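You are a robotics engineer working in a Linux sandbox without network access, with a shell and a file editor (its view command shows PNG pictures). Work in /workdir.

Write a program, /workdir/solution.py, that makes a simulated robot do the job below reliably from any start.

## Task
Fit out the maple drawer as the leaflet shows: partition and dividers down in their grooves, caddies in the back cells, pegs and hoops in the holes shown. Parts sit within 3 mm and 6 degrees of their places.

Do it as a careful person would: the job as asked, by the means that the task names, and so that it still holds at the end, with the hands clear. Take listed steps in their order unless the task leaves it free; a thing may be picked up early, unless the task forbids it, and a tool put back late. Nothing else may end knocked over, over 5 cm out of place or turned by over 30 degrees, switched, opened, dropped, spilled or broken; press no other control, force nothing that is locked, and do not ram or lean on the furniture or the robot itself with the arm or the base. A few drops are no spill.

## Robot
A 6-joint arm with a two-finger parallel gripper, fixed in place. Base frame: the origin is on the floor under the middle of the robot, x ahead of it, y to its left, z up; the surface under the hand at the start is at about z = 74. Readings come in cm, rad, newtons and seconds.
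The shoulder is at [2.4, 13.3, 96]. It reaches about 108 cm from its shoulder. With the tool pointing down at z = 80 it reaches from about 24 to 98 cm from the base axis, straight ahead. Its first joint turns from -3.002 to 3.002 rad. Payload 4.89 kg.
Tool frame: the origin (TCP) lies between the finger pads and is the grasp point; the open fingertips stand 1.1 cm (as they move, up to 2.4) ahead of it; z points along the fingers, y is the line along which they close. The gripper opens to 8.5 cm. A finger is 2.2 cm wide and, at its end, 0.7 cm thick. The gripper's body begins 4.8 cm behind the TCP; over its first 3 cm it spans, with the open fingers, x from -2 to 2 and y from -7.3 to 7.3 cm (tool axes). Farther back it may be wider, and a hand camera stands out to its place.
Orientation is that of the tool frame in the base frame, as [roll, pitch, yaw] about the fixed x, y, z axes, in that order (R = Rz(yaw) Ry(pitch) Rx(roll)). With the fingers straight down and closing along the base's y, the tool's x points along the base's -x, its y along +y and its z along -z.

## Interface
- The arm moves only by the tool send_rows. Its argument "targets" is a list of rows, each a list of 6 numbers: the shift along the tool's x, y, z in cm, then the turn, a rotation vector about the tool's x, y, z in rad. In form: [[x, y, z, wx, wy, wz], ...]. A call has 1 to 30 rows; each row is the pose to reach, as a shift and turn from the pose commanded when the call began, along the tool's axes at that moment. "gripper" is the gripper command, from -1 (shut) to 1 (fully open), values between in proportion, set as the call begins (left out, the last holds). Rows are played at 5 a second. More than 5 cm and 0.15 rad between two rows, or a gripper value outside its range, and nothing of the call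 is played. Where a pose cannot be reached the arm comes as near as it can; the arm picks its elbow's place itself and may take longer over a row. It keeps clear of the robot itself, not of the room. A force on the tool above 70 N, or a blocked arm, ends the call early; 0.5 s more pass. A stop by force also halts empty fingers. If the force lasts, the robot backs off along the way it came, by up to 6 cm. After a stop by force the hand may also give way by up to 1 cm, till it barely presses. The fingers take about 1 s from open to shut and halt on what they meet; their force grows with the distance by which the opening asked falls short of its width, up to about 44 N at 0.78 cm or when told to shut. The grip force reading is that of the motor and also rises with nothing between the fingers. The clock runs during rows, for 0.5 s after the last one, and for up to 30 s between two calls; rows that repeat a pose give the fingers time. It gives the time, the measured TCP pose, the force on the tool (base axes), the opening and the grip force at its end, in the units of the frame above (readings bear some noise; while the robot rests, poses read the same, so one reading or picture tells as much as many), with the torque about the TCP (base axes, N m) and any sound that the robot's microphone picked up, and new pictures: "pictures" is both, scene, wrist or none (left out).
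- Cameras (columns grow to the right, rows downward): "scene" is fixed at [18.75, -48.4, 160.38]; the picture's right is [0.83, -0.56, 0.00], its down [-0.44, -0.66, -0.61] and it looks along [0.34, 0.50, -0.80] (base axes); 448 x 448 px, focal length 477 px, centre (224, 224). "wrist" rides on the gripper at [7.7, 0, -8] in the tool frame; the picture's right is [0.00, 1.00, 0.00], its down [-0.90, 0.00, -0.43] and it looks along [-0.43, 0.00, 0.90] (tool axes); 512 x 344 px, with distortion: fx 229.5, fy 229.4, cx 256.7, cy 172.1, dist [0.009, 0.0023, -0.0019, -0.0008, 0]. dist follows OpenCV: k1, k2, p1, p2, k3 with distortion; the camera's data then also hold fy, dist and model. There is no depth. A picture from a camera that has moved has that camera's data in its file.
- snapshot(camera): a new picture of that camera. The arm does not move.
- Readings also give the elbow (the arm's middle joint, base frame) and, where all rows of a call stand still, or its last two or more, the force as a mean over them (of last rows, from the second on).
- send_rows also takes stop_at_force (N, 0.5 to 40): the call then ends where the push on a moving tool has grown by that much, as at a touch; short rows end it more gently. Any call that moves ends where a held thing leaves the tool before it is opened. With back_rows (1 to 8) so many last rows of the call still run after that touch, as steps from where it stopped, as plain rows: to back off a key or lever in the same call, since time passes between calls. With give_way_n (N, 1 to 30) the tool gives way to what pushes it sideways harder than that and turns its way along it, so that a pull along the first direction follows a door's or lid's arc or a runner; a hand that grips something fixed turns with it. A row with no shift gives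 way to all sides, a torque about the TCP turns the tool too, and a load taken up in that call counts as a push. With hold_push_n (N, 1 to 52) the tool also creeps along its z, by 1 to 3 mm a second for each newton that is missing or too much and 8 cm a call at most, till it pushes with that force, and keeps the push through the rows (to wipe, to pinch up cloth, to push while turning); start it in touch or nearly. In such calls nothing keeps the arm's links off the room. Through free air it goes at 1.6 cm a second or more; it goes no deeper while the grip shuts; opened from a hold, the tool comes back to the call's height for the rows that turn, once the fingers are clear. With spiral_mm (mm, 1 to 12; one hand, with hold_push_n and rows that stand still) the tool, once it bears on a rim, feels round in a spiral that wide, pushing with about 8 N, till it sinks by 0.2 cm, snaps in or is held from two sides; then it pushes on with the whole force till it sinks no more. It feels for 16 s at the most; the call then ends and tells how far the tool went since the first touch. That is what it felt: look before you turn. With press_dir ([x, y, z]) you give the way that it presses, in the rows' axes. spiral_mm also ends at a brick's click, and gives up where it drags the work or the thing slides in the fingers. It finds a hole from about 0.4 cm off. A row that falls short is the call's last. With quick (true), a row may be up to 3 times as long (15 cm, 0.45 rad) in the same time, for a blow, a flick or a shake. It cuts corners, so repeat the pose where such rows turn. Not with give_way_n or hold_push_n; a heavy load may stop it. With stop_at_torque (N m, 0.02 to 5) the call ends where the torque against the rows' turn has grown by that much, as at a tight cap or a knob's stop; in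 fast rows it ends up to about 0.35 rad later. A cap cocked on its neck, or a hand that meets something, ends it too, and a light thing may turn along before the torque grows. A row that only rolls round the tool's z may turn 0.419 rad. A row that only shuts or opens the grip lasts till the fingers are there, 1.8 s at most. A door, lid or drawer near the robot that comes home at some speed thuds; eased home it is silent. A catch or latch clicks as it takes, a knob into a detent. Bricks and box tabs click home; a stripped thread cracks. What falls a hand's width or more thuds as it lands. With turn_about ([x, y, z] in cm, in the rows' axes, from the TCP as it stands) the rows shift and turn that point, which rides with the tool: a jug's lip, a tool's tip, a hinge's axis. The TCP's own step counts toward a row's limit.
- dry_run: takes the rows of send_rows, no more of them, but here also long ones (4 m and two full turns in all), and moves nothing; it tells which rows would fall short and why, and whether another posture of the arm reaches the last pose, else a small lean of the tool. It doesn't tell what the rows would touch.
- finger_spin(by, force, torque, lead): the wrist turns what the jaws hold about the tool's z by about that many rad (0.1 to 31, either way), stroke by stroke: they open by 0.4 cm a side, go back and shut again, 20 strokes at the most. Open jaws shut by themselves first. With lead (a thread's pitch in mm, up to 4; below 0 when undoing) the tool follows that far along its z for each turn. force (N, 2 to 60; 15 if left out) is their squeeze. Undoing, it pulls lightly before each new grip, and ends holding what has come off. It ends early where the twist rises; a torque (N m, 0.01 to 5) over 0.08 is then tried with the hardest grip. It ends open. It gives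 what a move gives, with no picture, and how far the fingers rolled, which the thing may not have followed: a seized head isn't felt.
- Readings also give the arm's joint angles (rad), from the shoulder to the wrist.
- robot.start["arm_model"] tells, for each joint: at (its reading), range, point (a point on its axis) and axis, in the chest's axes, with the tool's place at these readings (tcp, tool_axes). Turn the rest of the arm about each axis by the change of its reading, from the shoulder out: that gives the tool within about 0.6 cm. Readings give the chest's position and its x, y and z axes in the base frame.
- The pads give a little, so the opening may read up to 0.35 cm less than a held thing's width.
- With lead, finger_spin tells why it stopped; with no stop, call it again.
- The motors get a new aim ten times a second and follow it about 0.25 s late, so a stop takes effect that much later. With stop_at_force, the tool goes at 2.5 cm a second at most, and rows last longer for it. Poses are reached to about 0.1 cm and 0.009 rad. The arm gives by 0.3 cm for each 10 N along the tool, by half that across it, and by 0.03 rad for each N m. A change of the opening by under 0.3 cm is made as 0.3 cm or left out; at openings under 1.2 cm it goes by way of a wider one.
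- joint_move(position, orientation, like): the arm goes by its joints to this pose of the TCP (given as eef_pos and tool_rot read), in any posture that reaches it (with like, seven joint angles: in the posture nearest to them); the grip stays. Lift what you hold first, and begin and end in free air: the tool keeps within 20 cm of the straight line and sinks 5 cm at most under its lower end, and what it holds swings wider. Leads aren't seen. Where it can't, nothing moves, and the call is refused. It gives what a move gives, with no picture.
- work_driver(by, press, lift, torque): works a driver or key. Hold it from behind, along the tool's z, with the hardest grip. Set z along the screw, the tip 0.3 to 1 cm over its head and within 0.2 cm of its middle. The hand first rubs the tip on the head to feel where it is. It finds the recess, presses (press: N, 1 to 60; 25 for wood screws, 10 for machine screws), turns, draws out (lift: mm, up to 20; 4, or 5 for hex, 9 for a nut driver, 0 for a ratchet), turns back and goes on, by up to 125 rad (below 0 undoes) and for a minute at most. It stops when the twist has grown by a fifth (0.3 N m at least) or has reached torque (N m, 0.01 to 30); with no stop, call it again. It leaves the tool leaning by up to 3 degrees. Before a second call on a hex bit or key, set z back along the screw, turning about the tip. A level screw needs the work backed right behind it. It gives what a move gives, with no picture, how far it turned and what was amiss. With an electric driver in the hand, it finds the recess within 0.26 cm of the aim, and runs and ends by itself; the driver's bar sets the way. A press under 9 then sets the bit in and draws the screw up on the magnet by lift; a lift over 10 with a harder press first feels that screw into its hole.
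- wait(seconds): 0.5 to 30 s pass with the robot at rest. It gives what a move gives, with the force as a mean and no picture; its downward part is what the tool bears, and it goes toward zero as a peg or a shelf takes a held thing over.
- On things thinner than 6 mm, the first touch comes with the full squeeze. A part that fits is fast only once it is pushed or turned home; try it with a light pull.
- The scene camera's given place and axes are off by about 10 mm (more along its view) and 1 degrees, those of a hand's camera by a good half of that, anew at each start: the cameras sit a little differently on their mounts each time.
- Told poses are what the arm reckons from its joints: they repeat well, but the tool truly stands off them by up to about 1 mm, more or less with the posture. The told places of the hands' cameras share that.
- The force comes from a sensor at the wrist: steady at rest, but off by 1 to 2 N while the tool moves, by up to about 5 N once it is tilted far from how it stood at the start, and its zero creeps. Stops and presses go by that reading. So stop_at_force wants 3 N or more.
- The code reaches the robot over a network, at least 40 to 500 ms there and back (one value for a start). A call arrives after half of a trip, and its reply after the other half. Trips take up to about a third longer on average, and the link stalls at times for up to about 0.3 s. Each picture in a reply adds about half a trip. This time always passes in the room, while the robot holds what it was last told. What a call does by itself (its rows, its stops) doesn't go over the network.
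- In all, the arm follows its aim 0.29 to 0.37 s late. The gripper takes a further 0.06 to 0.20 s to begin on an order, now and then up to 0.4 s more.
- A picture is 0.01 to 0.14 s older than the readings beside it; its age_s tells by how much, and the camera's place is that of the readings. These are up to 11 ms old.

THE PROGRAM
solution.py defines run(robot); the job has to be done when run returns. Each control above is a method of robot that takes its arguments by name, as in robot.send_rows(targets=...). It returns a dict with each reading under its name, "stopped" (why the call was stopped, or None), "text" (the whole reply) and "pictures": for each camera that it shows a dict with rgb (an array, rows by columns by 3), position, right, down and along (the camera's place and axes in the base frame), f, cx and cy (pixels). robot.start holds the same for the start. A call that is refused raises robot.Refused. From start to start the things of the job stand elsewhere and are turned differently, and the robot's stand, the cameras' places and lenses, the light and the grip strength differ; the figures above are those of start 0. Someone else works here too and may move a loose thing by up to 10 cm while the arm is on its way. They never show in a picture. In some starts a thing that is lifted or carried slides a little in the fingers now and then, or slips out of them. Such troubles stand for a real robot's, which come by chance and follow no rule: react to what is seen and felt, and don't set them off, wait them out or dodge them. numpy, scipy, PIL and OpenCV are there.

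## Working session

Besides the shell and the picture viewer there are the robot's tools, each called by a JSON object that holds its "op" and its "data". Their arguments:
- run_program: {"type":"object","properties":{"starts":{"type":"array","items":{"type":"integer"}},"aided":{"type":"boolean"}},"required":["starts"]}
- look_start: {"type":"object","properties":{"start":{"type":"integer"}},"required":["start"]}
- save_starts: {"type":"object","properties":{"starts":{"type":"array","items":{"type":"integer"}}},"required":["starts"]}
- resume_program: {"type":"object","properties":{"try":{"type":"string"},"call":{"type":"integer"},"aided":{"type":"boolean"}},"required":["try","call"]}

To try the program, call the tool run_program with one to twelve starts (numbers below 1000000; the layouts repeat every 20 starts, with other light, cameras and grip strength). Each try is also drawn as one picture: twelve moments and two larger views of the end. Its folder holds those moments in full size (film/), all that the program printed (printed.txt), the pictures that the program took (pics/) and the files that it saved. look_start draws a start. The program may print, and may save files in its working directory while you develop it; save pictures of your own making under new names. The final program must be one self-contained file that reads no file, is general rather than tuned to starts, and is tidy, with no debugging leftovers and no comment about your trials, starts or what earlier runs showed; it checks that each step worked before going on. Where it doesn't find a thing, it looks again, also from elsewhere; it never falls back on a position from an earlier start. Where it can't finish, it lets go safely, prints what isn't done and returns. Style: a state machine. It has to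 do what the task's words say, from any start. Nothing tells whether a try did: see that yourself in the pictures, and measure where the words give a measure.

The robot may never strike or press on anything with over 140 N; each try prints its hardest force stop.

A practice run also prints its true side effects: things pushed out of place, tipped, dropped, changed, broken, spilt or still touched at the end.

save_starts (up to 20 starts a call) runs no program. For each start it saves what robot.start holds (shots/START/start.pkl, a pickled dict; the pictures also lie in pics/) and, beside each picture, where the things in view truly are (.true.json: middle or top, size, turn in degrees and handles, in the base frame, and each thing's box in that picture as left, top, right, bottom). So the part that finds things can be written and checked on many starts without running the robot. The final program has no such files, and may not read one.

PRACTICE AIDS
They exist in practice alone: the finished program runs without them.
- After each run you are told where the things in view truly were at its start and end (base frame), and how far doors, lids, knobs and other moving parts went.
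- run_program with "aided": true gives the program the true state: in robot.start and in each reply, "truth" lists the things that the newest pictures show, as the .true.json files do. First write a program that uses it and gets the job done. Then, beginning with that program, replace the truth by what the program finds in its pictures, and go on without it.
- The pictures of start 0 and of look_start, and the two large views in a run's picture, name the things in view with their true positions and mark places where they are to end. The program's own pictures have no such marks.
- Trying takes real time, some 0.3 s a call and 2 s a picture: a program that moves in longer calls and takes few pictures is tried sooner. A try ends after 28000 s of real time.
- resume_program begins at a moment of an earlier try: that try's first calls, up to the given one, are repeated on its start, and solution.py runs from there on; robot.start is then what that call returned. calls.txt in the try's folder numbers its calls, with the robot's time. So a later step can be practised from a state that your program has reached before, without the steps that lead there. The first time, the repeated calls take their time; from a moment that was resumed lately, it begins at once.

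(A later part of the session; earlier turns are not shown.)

```bash
cd /workdir; ls -la . src dev; wc -l src/*.py; cat src/a_base.py src/b_arm.py
```

```text
.:
total 64
drwxr-xr-x  8 agent agent  4096 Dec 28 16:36 .
drwxr-xr-x 22 root  root   4096 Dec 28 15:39 ..
drwxr-xr-x  2 agent agent  4096 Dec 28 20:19 dev
-rw-r--r--  1 agent agent     0 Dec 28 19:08 log.txt
drwxr-xr-x  2 agent agent  4096 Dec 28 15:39 pics
drwxr-xr-x 49 agent agent  4096 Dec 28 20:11 runs
drwxr-xr-x 22 agent agent  4096 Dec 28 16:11 shots
-rw-r--r--  1 agent agent 31295 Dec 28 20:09 solution.py
drwxr-xr-x  2 agent agent  4096 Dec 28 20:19 src
drwxr-xr-x  3 agent agent  4096 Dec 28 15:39 start0

dev:
total 26964
drwxr-xr-x 2 agent agent    4096 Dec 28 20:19 .
drwxr-xr-x 8 agent agent    4096 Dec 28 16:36 ..
-rw-r--r-- 1 agent agent     852 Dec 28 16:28 a1.py
-rw-r--r-- 1 agent agent     895 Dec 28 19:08 a2.py
-rw-r--r-- 1 agent agent    1214 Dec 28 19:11 a3.py
-rw-r--r-- 1 agent agent    1481 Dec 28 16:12 base.py
-rw-r--r-- 1 agent agent    1402 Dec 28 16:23 base2.py
-rwxr-xr-x 1 agent agent     177 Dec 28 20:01 build.sh
-rw-r--r-- 1 agent agent     224 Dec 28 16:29 c0.npy
-rw-r--r-- 1 agent agent    1194 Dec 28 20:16 c2.py
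-rw-r--r-- 1 agent agent    3159 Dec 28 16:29 cal0.py
-rw-r--r-- 1 agent agent     356 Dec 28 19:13 cal_007.pkl
-rw-r--r-- 1 agent agent     356 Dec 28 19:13 cal_008_start28.pkl
-rw-r--r-- 1 agent agent     356 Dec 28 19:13 cal_008_start29.pkl
-rw-r--r-- 1 agent agent     356 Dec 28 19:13 cal_008_start30.pkl
-rw-r--r-- 1 agent agent     356 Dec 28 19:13 cal_008_start31.pkl
-rw-r--r-- 1 agent agent     356 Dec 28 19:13 cal_008_start32.pkl
-rw-r--r-- 1 agent agent     356 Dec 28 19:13 cal_008_start33.pkl
-rw-r--r-- 1 agent agent     356 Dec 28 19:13 cal_008_start34.pkl
-rw-r--r-- 1 agent agent     356 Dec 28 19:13 cal_008_start35.pkl
-rw-r--r-- 1 agent agent     356 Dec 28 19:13 cal_008_start36.pkl
-rw-r--r-- 1 agent agent     356 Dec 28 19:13 cal_008_start37.pkl
-rw-r--r-- 1 agent agent     356 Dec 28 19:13 cal_008_start38.pkl
-rw-r--r-- 1 agent agent     356 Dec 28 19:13 cal_008_start39.pkl
-rw-r--r-- 1 agent agent     433 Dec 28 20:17 cal_s40.pkl
-rw-r--r-- 1 agent agent     433 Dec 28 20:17 cal_s41.pkl
-rw-r--r-- 1 agent agent     433 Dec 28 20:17 cal_s42.pkl
-rw-r--r-- 1 agent agent     433 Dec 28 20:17 cal_s43.pkl
-rw-r--r-- 1 agent agent     433 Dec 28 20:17 cal_s44.pkl
-rw-r--r-- 1 agent agent     433 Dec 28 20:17 cal_s45.pkl
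-rw-r--r-- 1 agent agent     433 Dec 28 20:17 cal_s46.pkl
-rw-r--r-- 1 agent agent     433 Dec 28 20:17 cal_s47.pkl
-rw-r--r-- 1 agent agent     433 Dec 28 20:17 cal_s48.pkl
-rw-r--r-- 1 agent agent     433 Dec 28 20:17 cal_s49.pkl
-rw-r--r-- 1 agent agent     433 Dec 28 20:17 cal_s50.pkl
-rw-r--r-- 1 agent agent     433 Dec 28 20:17 cal_s51.pkl
-rw-r--r-- 1 agent agent     433 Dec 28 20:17 cal_s52.pkl
-rw-r--r-- 1 agent agent     433 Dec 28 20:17 cal_s53.pkl
-rw-r--r-- 1 agent agent     433 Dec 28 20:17 cal_s54.pkl
-rw-r--r-- 1 agent agent     433 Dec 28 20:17 cal_s55.pkl
-rw-r--r-- 1 agent agent     433 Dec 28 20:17 cal_s56.pkl
-rw-r--r-- 1 agent agent     433 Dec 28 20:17 cal_s57.pkl
-rw-r--r-- 1 agent agent     433 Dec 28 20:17 cal_s58.pkl
-rw-r--r-- 1 agent agent     433 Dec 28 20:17 cal_s59.pkl
-rw-r--r-- 1 agent agent    1214 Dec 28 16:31 col.py
-rw-r--r-- 1 agent agent 3805504 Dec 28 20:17 cols.pkl
-rw-r--r-- 1 agent agent     470 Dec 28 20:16 data.py
-rw-r--r-- 1 agent agent    9882 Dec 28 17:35 exp1.py
-rw-r--r-- 1 agent agent    1700 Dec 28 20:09 exp2.py
-rw-r--r-- 1 agent agent     868 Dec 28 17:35 fake.py
-rw-r--r-- 1 agent agent     829 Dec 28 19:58 g1.py
-rw-r--r-- 1 agent agent     349 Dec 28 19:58 g2.py
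-rw-r--r-- 1 agent agent    2693 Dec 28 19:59 g3.py
-rw-r--r-- 1 agent agent     593 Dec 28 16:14 geo.py
-rw-r--r-- 1 agent agent     782 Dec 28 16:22 kin.py
-rw-r--r-- 1 agent agent     666 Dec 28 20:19 kinds.py
-rw-r--r-- 1 agent agent    2753 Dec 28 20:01 lib.py
-rw-r--r-- 1 agent agent    1576 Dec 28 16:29 m1.py
-rw-r--r-- 1 agent agent    2112 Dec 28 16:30 m2.py
-rw-r--r-- 1 agent agent    2163 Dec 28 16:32 m3.py
-rw-r--r-- 1 agent agent     297 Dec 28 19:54 m4.py
-rw-r--r-- 1 agent agent     354 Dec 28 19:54 m5.py
-rw-r--r-- 1 agent agent     675 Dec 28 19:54 m6.py
-rw-r--r-- 1 agent agent 3245855 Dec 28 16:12 m_a.png
-rw-r--r-- 1 agent agent 3410808 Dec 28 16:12 m_b.png
-rw-r--r-- 1 agent agent    1275 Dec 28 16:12 mont.py
-rw-r--r-- 1 agent agent     348 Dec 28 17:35 rec.py
-rw-r--r-- 1 agent agent     588 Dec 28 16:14 show.py
-rw-r--r-- 1 agent agent     862 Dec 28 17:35 showc.py
-rw-r--r-- 1 agent agent    1078 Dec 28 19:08 sum1.py
-rw-r--r-- 1 agent agent     941 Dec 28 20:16 sv.py
-rw-r--r-- 1 agent agent 1596388 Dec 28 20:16 t.png
-rw-r--r-- 1 agent agent 2566644 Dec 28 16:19 t1.png
-rw-r--r-- 1 agent agent     702 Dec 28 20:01 t1.py
-rw-r--r-- 1 agent agent 2493883 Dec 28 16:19 t2.png
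-rw-r--r-- 1 agent agent     235 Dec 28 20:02 t2.py
-rw-r--r-- 1 agent agent 2446547 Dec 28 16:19 t3.png
-rw-r--r-- 1 agent agent     307 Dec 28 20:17 t3.py
-rw-r--r-- 1 agent agent 2575731 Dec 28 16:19 t4.png
-rw-r--r-- 1 agent agent    1715 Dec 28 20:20 t4.py
-rw-r--r-- 1 agent agent     784 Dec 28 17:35 tail.py
-rw-r--r-- 1 agent agent     524 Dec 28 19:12 v1.py
-rw-r--r-- 1 agent agent     904 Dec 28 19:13 v2.py
-rw-r--r-- 1 agent agent    2880 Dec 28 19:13 v3.py
-rw-r--r-- 1 agent agent    1279 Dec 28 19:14 v4.py
-rw-r--r-- 1 agent agent    1635 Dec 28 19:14 v5.py
-rw-r--r-- 1 agent agent 2534610 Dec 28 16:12 w_a.png
-rw-r--r-- 1 agent agent 2590416 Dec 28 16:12 w_b.png

src:
total 60
drwxr-xr-x 2 agent agent  4096 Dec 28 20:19 .
drwxr-xr-x 8 agent agent  4096 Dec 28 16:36 ..
-rw-r--r-- 1 agent agent  2534 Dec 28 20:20 a_base.py
-rw-r--r-- 1 agent agent 10849 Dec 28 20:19 b2_shapes.py
-rw-r--r-- 1 agent agent  4856 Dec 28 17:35 b_arm.py
-rw-r--r-- 1 agent agent  5330 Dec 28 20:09 c_camera.py
-rw-r--r-- 1 agent agent  3918 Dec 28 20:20 d_fit.py
-rw-r--r-- 1 agent agent  3418 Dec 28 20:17 e_drawer.py
-rw-r--r-- 1 agent agent  8614 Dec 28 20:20 f_search.py
   93 src/a_base.py
  196 src/b2_shapes.py
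  104 src/b_arm.py
  117 src/c_camera.py
   74 src/d_fit.py
   72 src/e_drawer.py
  144 src/f_search.py
  800 total
"""Fit out the maple drawer: partition, dividers, caddies, hoops and pegs.

Lengths are in cm, angles in rad, forces in N. The drawer's frame has its origin in the middle
of the hole grid on the pegboard's face, x from the front to the back and y toward the cells.
"""
import collections
import functools
import itertools

import cv2
import numpy as np
from scipy import ndimage
from scipy.optimize import least_squares
from scipy.spatial import Delaunay, cKDTree
from scipy.spatial.transform import Rotation

# ------------------------------------------------------------------------------ geometry

DOWN = np.diag([-1.0, 1.0, -1.0])
UP = np.array([0.0, 0.0, 1.0])


def turn(vector):
    return cv2.Rodrigues(np.array(vector, float))[0]


def turn_vector(matrix):
    return Rotation.from_matrix(matrix).as_rotvec()


def spin(angle):
    return turn([0, 0, angle])


def wrap(angle, period=2 * np.pi):
    return (angle + period / 2) % period - period / 2


def norm(vector):
    return np.linalg.norm(vector, axis=-1)


def unit(vector):
    return vector / np.maximum(norm(vector), 1e-9)[..., None]


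class Frame:
    """A rigid pose. `a @ b` chains two poses and `a(points)` maps points out of the frame."""

    def __init__(self, p=(0, 0, 0), R=np.eye(3)):
        self.p, self.R = np.array(p, float), np.array(R, float)

    def __call__(self, points):
        return np.asarray(points, float) @ self.R.T + self.p

    def __matmul__(self, other):
        return Frame(self(other.p), self.R @ other.R)

    def inverse(self):
        return Frame(-self.p @ self.R, self.R.T)

    def local(self, points):
        return (np.asarray(points, float) - self.p) @ self.R

    def shifted(self, shift):
        return Frame(self.p + shift, self.R)

    def raised(self, rise):
        return self.shifted(rise * UP)

    def at_height(self, z):
        return self.raised(z - self.p[2])

    def nudged(self, step):
        """This pose after a shift and a turn (six numbers) along its own axes."""
        return self @ Frame(step[:3], turn(step[3:]))

    def step_to(self, other):
        return np.r_[self.local(other.p), turn_vector(self.R.T @ other.R)]

    @property
    def yaw(self):
        return np.arctan2(self.R[1, 0], self.R[0, 0])


def level(x, y, z, yaw=0.0):
    return Frame([x, y, z], spin(yaw))


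def hand_axes(yaw=0.0, pitch=0.0, roll=0.0):
    """Tool axes; at zero the fingers point down, with the camera on the side of the robot."""
    return spin(yaw) @ turn([0, pitch, 0]) @ turn([roll, 0, 0]) @ DOWN


# ------------------------------------------------------------------------------ the arm

JAW_WIDTHS = [0.0, 0.84, 1.71, 3.04, 4.25, 6.45, 8.53]
JAW_ORDERS = [-1.0, -0.8, -0.6, -0.3, 0.0, 0.5, 1.0]
CAMERA_ON_TOOL = np.array([7.7, 0.0, -8.0])
WRIST_TO_TCP, WRIST_LINK, SIDE_OFFSET, ARM_SPAN = 24.2, 10.0, 13.4, 81.6
ROLL_LIMIT = 2.95


def tip_reach(width):
    """How far the fingertips stand ahead of the TCP at this opening."""
    return 2.4 - 1.3 * (width / 8.5) ** 2.2


class Arm:
    """Moves the tool through poses given in the base frame."""

    def __init__(self, robot):
        self.robot = robot
        self.shoulder = np.add(robot.start["chest position"], robot.start["arm_model"]["point"][0])
        self.read(robot.start)
        self.aim = self.pose

    def read(self, reply):
        self.reply = reply
        self.pose = Frame(reply["eef_pos"], Rotation.from_euler("xyz", reply["tool_rot"]).as_matrix())
        self.force = np.array(reply.get("mean force", reply["wrist_force"]), float)
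        self.width = reply["width"]
        self.fell_short = any("out of reach" in key for key in reply)
        self.stopped = bool(reply["stopped"]) or self.fell_short

    def posture(self, pose):
        """The first joint's angle, the last joint's angle and the reach to spare at a pose."""
        wrist = pose.p - WRIST_TO_TCP * pose.R[:, 2] - self.shoulder
        heading = np.arctan2(wrist[1], wrist[0]) - np.arcsin(SIDE_OFFSET / max(norm(wrist[:2]), 14.0))
        side = np.array([-np.sin(heading), np.cos(heading), 0.0])
        link = unit(np.cross(side, pose.R[:, 2]))
        roll = np.arctan2(np.cross(link, pose.R[:, 0]) @ pose.R[:, 2], link @ pose.R[:, 0])
        span = norm(wrist + WRIST_LINK * link - SIDE_OFFSET * side)
        return heading, roll, min(ARM_SPAN - span, span - 20.0)

    def reaches(self, pose, spare=0.7):
        _, roll, reach = self.posture(pose)
        return reach > spare and abs(roll) < ROLL_LIMIT

    def split(self, pose):
        """A pose as position, lean and a yaw counted the way the last joint can turn."""
        axis = np.cross(-UP, pose.R[:, 2])
        lean = unit(axis) * np.arctan2(norm(axis), -pose.R[2, 2])
        yaw = Frame(R=turn(-lean) @ pose.R @ DOWN).yaw
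        heading, roll, _ = self.posture(pose)
        return np.r_[pose.p, lean, heading - roll + wrap(yaw - heading + roll)]

    def between(self, start, end, stride, swing):
        a, b = self.split(start), self.split(end)
        count = max(norm(b[:3] - a[:3]) / stride, (norm(b[3:6] - a[3:6]) + abs(b[6] - a[6])) / swing)
        count = max(1, int(np.ceil(count)))
        steps = [a + (b - a) * (k + 1) / count for k in range(count)]
        return [Frame(s[:3], turn(s[3:6]) @ spin(s[6]) @ DOWN) for s in steps]

    def play(self, poses, **options):
        rows = [[float(value) for value in self.aim.step_to(pose)] for pose in poses]
        self.read(self.robot.send_rows(targets=rows, **options))
        if self.stopped and "on the row's line" in (self.reply["stopped"] or ""):
            way = unit(poses[-1].p - self.aim.p)
            self.aim = self.aim.shifted(way * ((self.pose.p - self.aim.p) @ way))
        else:
            self.aim = self.pose if self.stopped or "hold_push_n" in options else poses[-1]
        return not self.stopped

    def move(self, *waypoints, stride=4.5, swing=0.12, rest=1, width=None, picture=False, **options):
        """Go through the waypoints on straight lines; False if the arm was stopped on the way."""
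        poses, start = [], self.aim
        for waypoint in waypoints:
            poses += self.between(start, waypoint, stride, swing)
            start = waypoint
        poses += [start] * rest
        if width is not None:
            options["gripper"] = float(np.interp(width, JAW_WIDTHS, JAW_ORDERS))
        while poses:
            count = 1
            while count < min(30, len(poses)) and norm(self.aim.step_to(poses[count])[3:]) < 2.0:
                count += 1
            batch, poses = poses[:count], poses[count:]
            if picture and not poses:
                options["pictures"] = "wrist"
            if not self.play(batch, **options):
                return False
        return True

    def jaws(self, width, picture=False):
        return self.move(rest=3, width=width, picture=picture)

    def settle(self, pose, tolerance=0.03, lean=0.003):
        """Bring the tool exactly to a pose. The motors ignore tiny orders, so each try ends in a jerk."""
        for attempt in range(3):
            if not self.move(pose.raised(0.6) @ Frame(R=spin(0.03)), pose, rest=2):
                return False
            error = self.pose.step_to(pose)
            if norm(np.cross(pose.R @ error[:3], UP)) < tolerance and norm(error[3:]) < lean or attempt == 2:
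                return True
            self.aim = self.pose
```

```bash
cd /workdir; cat src/b2_shapes.py src/c_camera.py
```

```text
# ------------------------------------------------------------------------------ shapes

def across(axis):
    """Two unit vectors at right angles to an axis and to each other."""
    first = unit(np.cross(axis, np.eye(3)[np.argmin(np.abs(axis))]))
    return first, np.cross(axis, first)


def spaced(start, end, gap, inset=0.0):
    """Points along a line, at most `gap` apart, that keep `inset` away from its ends."""
    start, end = np.array(start, float), np.array(end, float)
    length = norm(end - start)
    inset = min(inset, 0.3 * length)
    count = int(np.ceil((length - 2 * inset) / gap)) + 1
    return start + np.linspace(inset, length - inset, max(count, 2))[:, None] * unit(end - start)


def scattered(points, count):
    """The indices of so many points that lie far apart."""
    chosen, gaps = [], norm(points - points.mean(0))
    for _ in range(count):
        chosen.append(gaps.argmax())
        gaps = np.minimum(gaps, norm(points - points[chosen[-1]]))
    return chosen


class Solid:
    """A union of convex pieces, each the common part of six slabs (normal, offset, half width)."""

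    def __init__(self, slabs=np.zeros((0, 6, 5))):
        self.slabs = np.asarray(slabs, np.float32)

    def __add__(self, other):
        return Solid(np.concatenate([self.slabs, other.slabs]))

    def placed(self, pose):
        normals = self.slabs[..., :3] @ pose.R.T
        return Solid(np.dstack([normals, self.slabs[..., 3] + normals @ pose.p, self.slabs[..., 4]]))

    def heights(self, points):
        flat = np.reshape(points, (-1, 3)).astype(np.float32)
        normals = self.slabs[..., :3].transpose(1, 0, 2)
        return normals @ flat.T - self.slabs[..., 3].T[..., None]

    def gaps(self, points):
        """A lower bound of each piece's distance to each point; negative inside."""
        return (np.abs(self.heights(points)) - self.slabs[..., 4].T[..., None]).max(0)

    def distance(self, points):
        return self.gaps(points).min(0, initial=99.0)

    def near(self, point, radius):
        return Solid(self.slabs[self.gaps(point)[:, 0] < radius])

    def first_hit(self, eye, points):
        """How far along the line from the eye to each point the solid is met; 1 is at the point."""
        start, hits = self.heights(eye), []
        for batch in np.array_split(points, 1 + len(points) * len(self.slabs) // 40000):
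            slope = self.heights(batch) - start
            slope[np.abs(slope) < 1e-6] = 1e-6
            middle, half = -start / slope, (self.slabs[..., 4].T[..., None] - 0.03) / np.abs(slope)
            enter, leave = (middle - half).max(0), (middle + half).min(0)
            hits.append(np.where((enter < leave) & (enter > 0.03), enter, 9.0).min(0, initial=9.0))
        return np.concatenate(hits)


class Shape:
    """Boxes (low corner, high corner[, pose]) and rods (end, end, radius) that make one body."""

    def __init__(self, boxes=(), rods=(), gap=0.45):
        slabs, edges, skin, self.rods, self.corners = [], [], [], [], []
        for low, high, *pose in boxes:
            pose = pose[0] if pose else Frame()
            middle, half = pose(np.add(low, high) / 2), np.abs(np.subtract(high, low)) / 2
            slabs.append([[*n, n @ middle, h] for n, h in zip(pose.R.T, half)] * 2)
            self.corners.append(pose(list(itertools.product(*zip(low, high)))))
            for axis, signs in itertools.product(range(3), itertools.product((-1, 1), repeat=2)):
                along, first, second = np.roll(pose.R.T, -axis, 0)
                length, *sides = np.roll(half, -axis)
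                first, second = first * signs[0], second * signs[1]
                corner = middle + first * sides[0] + second * sides[1]
                ends = corner - along * length, corner + along * length
                edges += [[point, along, first, second] for point in spaced(*ends, gap, 0.15)]
                skin += list(spaced(*ends, 1.2))
        for start, end, radius in rods:
            start, end = np.array(start, float), np.array(end, float)
            axis, middle = unit(end - start), (start + end) / 2
            first, second = across(axis)
            spokes = [first * np.cos(a) + second * np.sin(a) for a in np.arange(20) * np.pi / 10]
            slabs.append([[*axis, axis @ middle, norm(end - start) / 2]]
                         + [[*n, n @ middle, 0.97 * radius] for n in spokes[:10:2]])
            for centre, out in ((start, -axis), (end, axis)):
                edges += [[centre + radius * n, np.cross(axis, n), n, out] for n in spokes if radius > 0.5]
            skin += [p + radius * n for p in spaced(start, end, max(1.0, radius))
                     for n in spokes[::2 if radius > 0.5 else 5]]
            self.rods.append((spaced(start, end, gap, 0.2), axis, radius))
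        self.solid = Solid(slabs)
        point, along, first, second = np.array(edges).transpose(1, 0, 2)
        sharp = ((self.solid.distance(point + 0.06 * (first - second)) > 0)
                 & (self.solid.distance(point + 0.06 * (second - first)) > 0))
        self.edges = point[sharp], along[sharp]
        self.skin = np.array(skin)
        self.middle, self.size = (self.skin.min(0) + self.skin.max(0)) / 2, np.ptp(self.skin, axis=0)

    def turned(self, axes):
        """The pose that turns the shape about its middle."""
        return Frame(self.middle - axes @ self.middle, axes)

    def probes(self):
        """A few points in the shape's thick parts, and a few on its edges and wires with their directions."""
        random = np.random.default_rng(0)
        cloud = self.middle + self.size * random.uniform(-0.5, 0.5, (6000, 3))
        depth = -self.solid.distance(cloud)
        wires = [(line, np.tile(axis, (len(line), 1))) for line, axis, radius in self.rods if radius < 0.5]
        points, directions = map(np.concatenate, zip(self.edges, *wires))
        chosen = scattered(points, 40)
        inner = cloud[depth > min(0.3, 0.45 * depth.max()) * (1 if not self.rods else 1.1)]
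        return inner[scattered(inner, 20)], points[chosen], directions[chosen]

    def outline(self, eye):
        """Points on the edges and contours seen from the eye, and their directions."""
        points, directions = [self.edges[0]], [self.edges[1]]
        for line, axis, radius in self.rods:
            ray = np.cross(axis, np.cross(eye - line[0], axis))
            lean = min(radius / max(norm(ray), 1e-6), 1.0)
            for side in (-1, 1):
                points.append(line + radius * (side * np.sqrt(1 - lean ** 2) * np.cross(axis, unit(ray))
                                               + lean * unit(ray)))
                directions.append(np.tile(axis, (len(line), 1)))
        points, directions = np.concatenate(points), np.concatenate(directions)
        seen = self.solid.first_hit(eye, points) >= 1
        return points[seen], directions[seen]


def blocks(xs, ys, zs):
    """Boxes for all combinations of the spans (from, to, from, to, ...) along the three axes."""
    spans = [list(zip(cuts[::2], cuts[1::2])) for cuts in (xs, ys, zs)]
    return [tuple(zip(*box)) for box in itertools.product(*spans)]


def mirrored(*cuts):
    return [-cut for cut in cuts[::-1]] + list(cuts)


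def strut(start, end, half_x, half_width):
    """A box between two points (y, z) of the tool's closing plane."""
    (y0, z0), (y1, z1) = start, end
    pose = Frame([0, y0, z0], turn([np.arctan2(z1 - z0, y1 - y0), 0, 0]))
    return (-half_x, -0.3, -half_width), (half_x, np.hypot(y1 - y0, z1 - z0) + 0.3, half_width), pose


@functools.lru_cache(None)
def hand_shape(width):
    """The gripper, the camera and the wrist in the tool frame."""
    tip, half = tip_reach(width), width / 2
    boxes = [((7.0, -1.8, -12.0), (10.4, 1.8, -8.0)), ((3.0, -0.9, -13.5), (8.0, 0.9, -10.0)),
             ((-5.9, -2.0, -12.0), (-3.0, 2.0, -7.4)), ((-2.0, -3.7, -8.0), (2.0, 3.7, -4.8))]
    for side in (-1, 1):
        joint, knuckle = (side * (half + 2.5), tip - 5.1), (side * (5.5 + 0.085 * width), -6.3 - 0.28 * width)
        boxes += [((-1.1, side * half, tip - 3.8), (1.1, side * (half + 0.72), tip)),
                  strut((side * (half + 0.7), tip - 2.7), joint, 1.1, 0.55), strut(joint, knuckle, 1.4, 0.65),
                  strut((side * (half + 0.8), tip - 4.4), (side * 1.3, -7.7), 2.0, 0.7)]
    return Shape(boxes, [((0, 0, -7.3), (0, 0, -19), 4.0), ((0, 0, -19), (0, 0, -29), 5.0)], gap=9.0)


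# Each part's frame has its origin in the middle of its top or handle, z up.
PARTITION = Shape(blocks(mirrored(13), (-0.59, 0.2), (-6, 0)) + blocks(mirrored(3.93, 4.87, 13), (0.2, 0.59), (-6, 0)))
LONG_DIVIDER = Shape(blocks(mirrored(13), mirrored(0.4), (-5.6, -2.8))
                     + blocks(mirrored(3.93, 4.87, 13), mirrored(0.4), (-2.8, 0)))
CROSS_DIVIDER = Shape(blocks(mirrored(9.8), mirrored(0.4), (-2.8, 0))
                      + blocks(mirrored(2.73, 3.67, 9.8), mirrored(0.4), (-5.6, -2.8)))
CADDY = Shape(blocks(mirrored(2.63), mirrored(3.38, 3.63), (-7.4, -3.6))
              + blocks(mirrored(2.38, 2.63), mirrored(3.63), (-7.4, -3.6))
              + blocks(mirrored(2.63), mirrored(3.63), (-7.4, -7.1))
              + blocks(mirrored(2.35), mirrored(0.2), (-7.2, -1.75))
              + blocks(mirrored(1.7), mirrored(0.53), (-1.75, -0.05)), gap=0.35)
HOOP = Shape(rods=[((-2.2, 0, 0), (2.2, 0, 0), 0.73)] + [
    ((s * a[0], 0, a[1]), (s * b[0], 0, b[1]), radius) for s in (-1, 1) for a, b, radius in (
        ((2.2, 0), (5.2, 0), 0.3), ((5.2, 0), (6.08, -0.37), 0.3), ((6.08, -0.37), (6.45, -1.25), 0.3),
        ((6.45, -1.25), (6.45, -6.97), 0.3), ((6.45, -6.97), (6.45, -7.22), 0.76),
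        ((6.45, -7.22), (6.45, -8.12), 0.3))], gap=0.35)
PEG = Shape(rods=[((0, 0, -0.42), (0, 0, -6.56), 0.98), ((0, 0, -6.56), (0, 0, -7.5), 0.3)], gap=0.3)

DRAWER = Shape(blocks(mirrored(13.21), (-8.96, 29.75), (-2.2, -1)) + blocks(mirrored(12.51), (-8.96, 8.98), (-1, 0))
               + blocks(mirrored(14.01), (-10.45, -8.96, 29.75, 30.54), (-2.2, 5.08))
               + blocks(mirrored(13.21, 14.01), (-8.96, 29.75), (-2.2, 5.08))
               + blocks(mirrored(12.51, 13.21), (-8.96, 9.01, 10.28, 16.06, 16.94, 22.46, 23.34, 29.07), (-1, 5.08))
               + blocks(mirrored(3.96, 4.83, 13.21), (29.07, 29.75), (-1, 5.08))
               + blocks((-15.82, -14.01), (-11.39, 31.49), (-2.2, 6.22)), gap=0.8)
HOLES = np.array([(4.0 * (row - 2.5), 4.3 * (column - 1.5), 0) for row in range(6) for column in range(4)])
RACK = Shape(blocks(mirrored(8.5), mirrored(10.4), (0, 0.8))
             + blocks(mirrored(6.1, 7.9), mirrored(0.57, 3.63, 4.77, 7.83, 8.97, 10.4), (0.8, 2.3)), gap=0.8)
HOOP_BOARD = Shape(blocks(mirrored(9.8), mirrored(9.8), (0, 1.5)), gap=0.8)
LEAFLET = Shape([((0, -21, 0), (0.2, 21, 30.3), Frame(R=turn([0, np.pi / 6, 0])))], gap=1.5)

# ------------------------------------------------------------------------------ pictures

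class Lens:
    """What is learnt about the hand camera: how it sits off its told pose, and how it sees maple."""

    def __init__(self):
        self.mount, self.maple = np.zeros(6), np.zeros(3, np.float32)


class View:
    """One picture of the hand camera."""

    def __init__(self, reply, lens):
        data = reply["pictures"]["wrist"]
        self.rgb = np.asarray(data["rgb"])
        self.lens = lens
        self.width = reply["width"]
        self.tool = Frame(reply["eef_pos"], Rotation.from_euler("xyz", reply["tool_rot"]).as_matrix())
        left, _, right = np.linalg.svd(np.array([data["right"], data["down"], data["along"]]).T)
        self.told = Frame(data["position"], left @ right)
        self.focal = np.array([data["f"], data.get("fy", data["f"])])
        self.centre = np.array([data["cx"], data["cy"]])
        self.dist = np.array(data.get("dist", np.zeros(5)), float)
        self.size = np.array(self.rgb.shape[1::-1])

    @property
    def camera(self):
        return self.told.nudged(self.lens.mount)

    def distort(self, xy):
        k1, k2, p1, p2, k3 = self.dist
        x, y = xy[..., 0], xy[..., 1]
        r2 = np.minimum(x * x + y * y, 4.0)
        scale = 1 + r2 * (k1 + r2 * (k2 + r2 * k3))
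        return np.stack([x * scale + 2 * p1 * x * y + p2 * (r2 + 2 * x * x),
                         y * scale + 2 * p2 * x * y + p1 * (r2 + 2 * y * y)], -1)

    def project(self, points):
        local = self.camera.local(points)
        return self.distort(local[..., :2] / np.maximum(local[..., 2:], 0.1)) * self.focal + self.centre

    def rays(self, pixels):
        """The directions of these pixels, scaled to a depth of one."""
        xy = seen = (np.asarray(pixels, float) - self.centre) / self.focal
        for _ in range(3):
            xy = xy + seen - self.distort(xy)
        return np.concatenate([xy, np.ones_like(xy[..., :1])], -1) @ self.camera.R.T

    def on_plane(self, pixels, z):
        rays, eye = self.rays(pixels), self.camera.p
        return eye + rays * (z - eye[2]) / np.minimum(rays[..., 2:], -1e-3)

    def free(self):
        """Which pixels are not taken up by the fingers."""
        mask = np.ones(self.rgb.shape[:2], np.uint8)
        for corners in hand_shape(round(self.width, 1)).corners[4:]:
            hull = cv2.convexHull(np.round(self.project(self.tool(corners))).astype(np.int32))
            cv2.fillConvexPoly(mask, hull, 0)
        mask[[0, -1]] = mask[:, [0, -1]] = 0
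        return cv2.erode(mask, np.ones((5, 5), np.uint8))

    def shows(self, pixels):
        return sample(self.free, pixels) > 0

    def slopes(self):
        """Per pixel: the colours' slopes to the right and downward, and the brightness around it."""
        smooth = cv2.GaussianBlur(self.rgb.astype(np.float32), (0, 0), 0.7)
        brightness = cv2.GaussianBlur(smooth.mean(2), (0, 0), 2.0) + 25
        return np.dstack([cv2.Sobel(smooth, -1, 1, 0) / 8, cv2.Sobel(smooth, -1, 0, 1) / 8, brightness])

    def spots(self):
        return dark_spots(self.rgb)

    def colours(self):
        """Per pixel, as logarithms: red over green, blue over green, and brightness."""
        red, green, blue = cv2.split(np.log(cv2.GaussianBlur(self.rgb.astype(np.float32), (0, 0), 1.0) + 6))
        return np.dstack([red - green, blue - green, (red + green + blue) / 3])

    def grain(self):
        return float(np.percentile(norm(self.slopes[::3, ::3, :3]), 35))


def sample(image, pixels):
    """Values of an image at fractional pixels of any array shape."""
    flat = pixels.reshape(-1, 2).astype(np.float32)
    padded = np.concatenate([flat, np.zeros((-len(flat) % 1024, 2), np.float32)]).reshape(-1, 1024, 2)
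    if not len(flat):
        return np.zeros(pixels.shape[:-1] + image.shape[2:], image.dtype)
    values = cv2.remap(image, padded, None, cv2.INTER_LINEAR, borderMode=cv2.BORDER_REPLICATE)
    return values.reshape((-1,) + image.shape[2:])[:len(flat)].reshape(pixels.shape[:-1] + image.shape[2:])


def dark_spots(rgb):
    """The centres of small dark spots on a lighter ground."""
    grey = rgb.astype(np.float32).mean(2)
    disc = cv2.getStructuringElement(cv2.MORPH_ELLIPSE, (21, 21))
    depth = 1 - grey / np.maximum(cv2.morphologyEx(cv2.GaussianBlur(grey, (0, 0), 1.0), cv2.MORPH_CLOSE, disc), 1)
    labels, _ = ndimage.label(depth > 0.25)
    spots = []
    for rows, columns in ndimage.find_objects(labels):
        top, bottom, left, right = rows.start - 2, rows.stop + 2, columns.start - 2, columns.stop + 2
        if min(top, left) < 0 or bottom > grey.shape[0] or right > grey.shape[1] or max(bottom - top, right - left) > 26:
            continue
        patch = depth[top:bottom, left:right]
        weight = np.clip((patch - 0.15) / max(0.7 * patch.max() - 0.15, 0.05), 0, 1)
        if max(weight[0].max(), weight[-1].max(), weight[:, 0].max(), weight[:, -1].max()) > 0.3:
            continue
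        ys, xs = np.mgrid[top:bottom, left:right]
        spots.append([np.average(xs, weights=weight), np.average(ys, weights=weight)])
    return np.array(spots).reshape(-1, 2)
```

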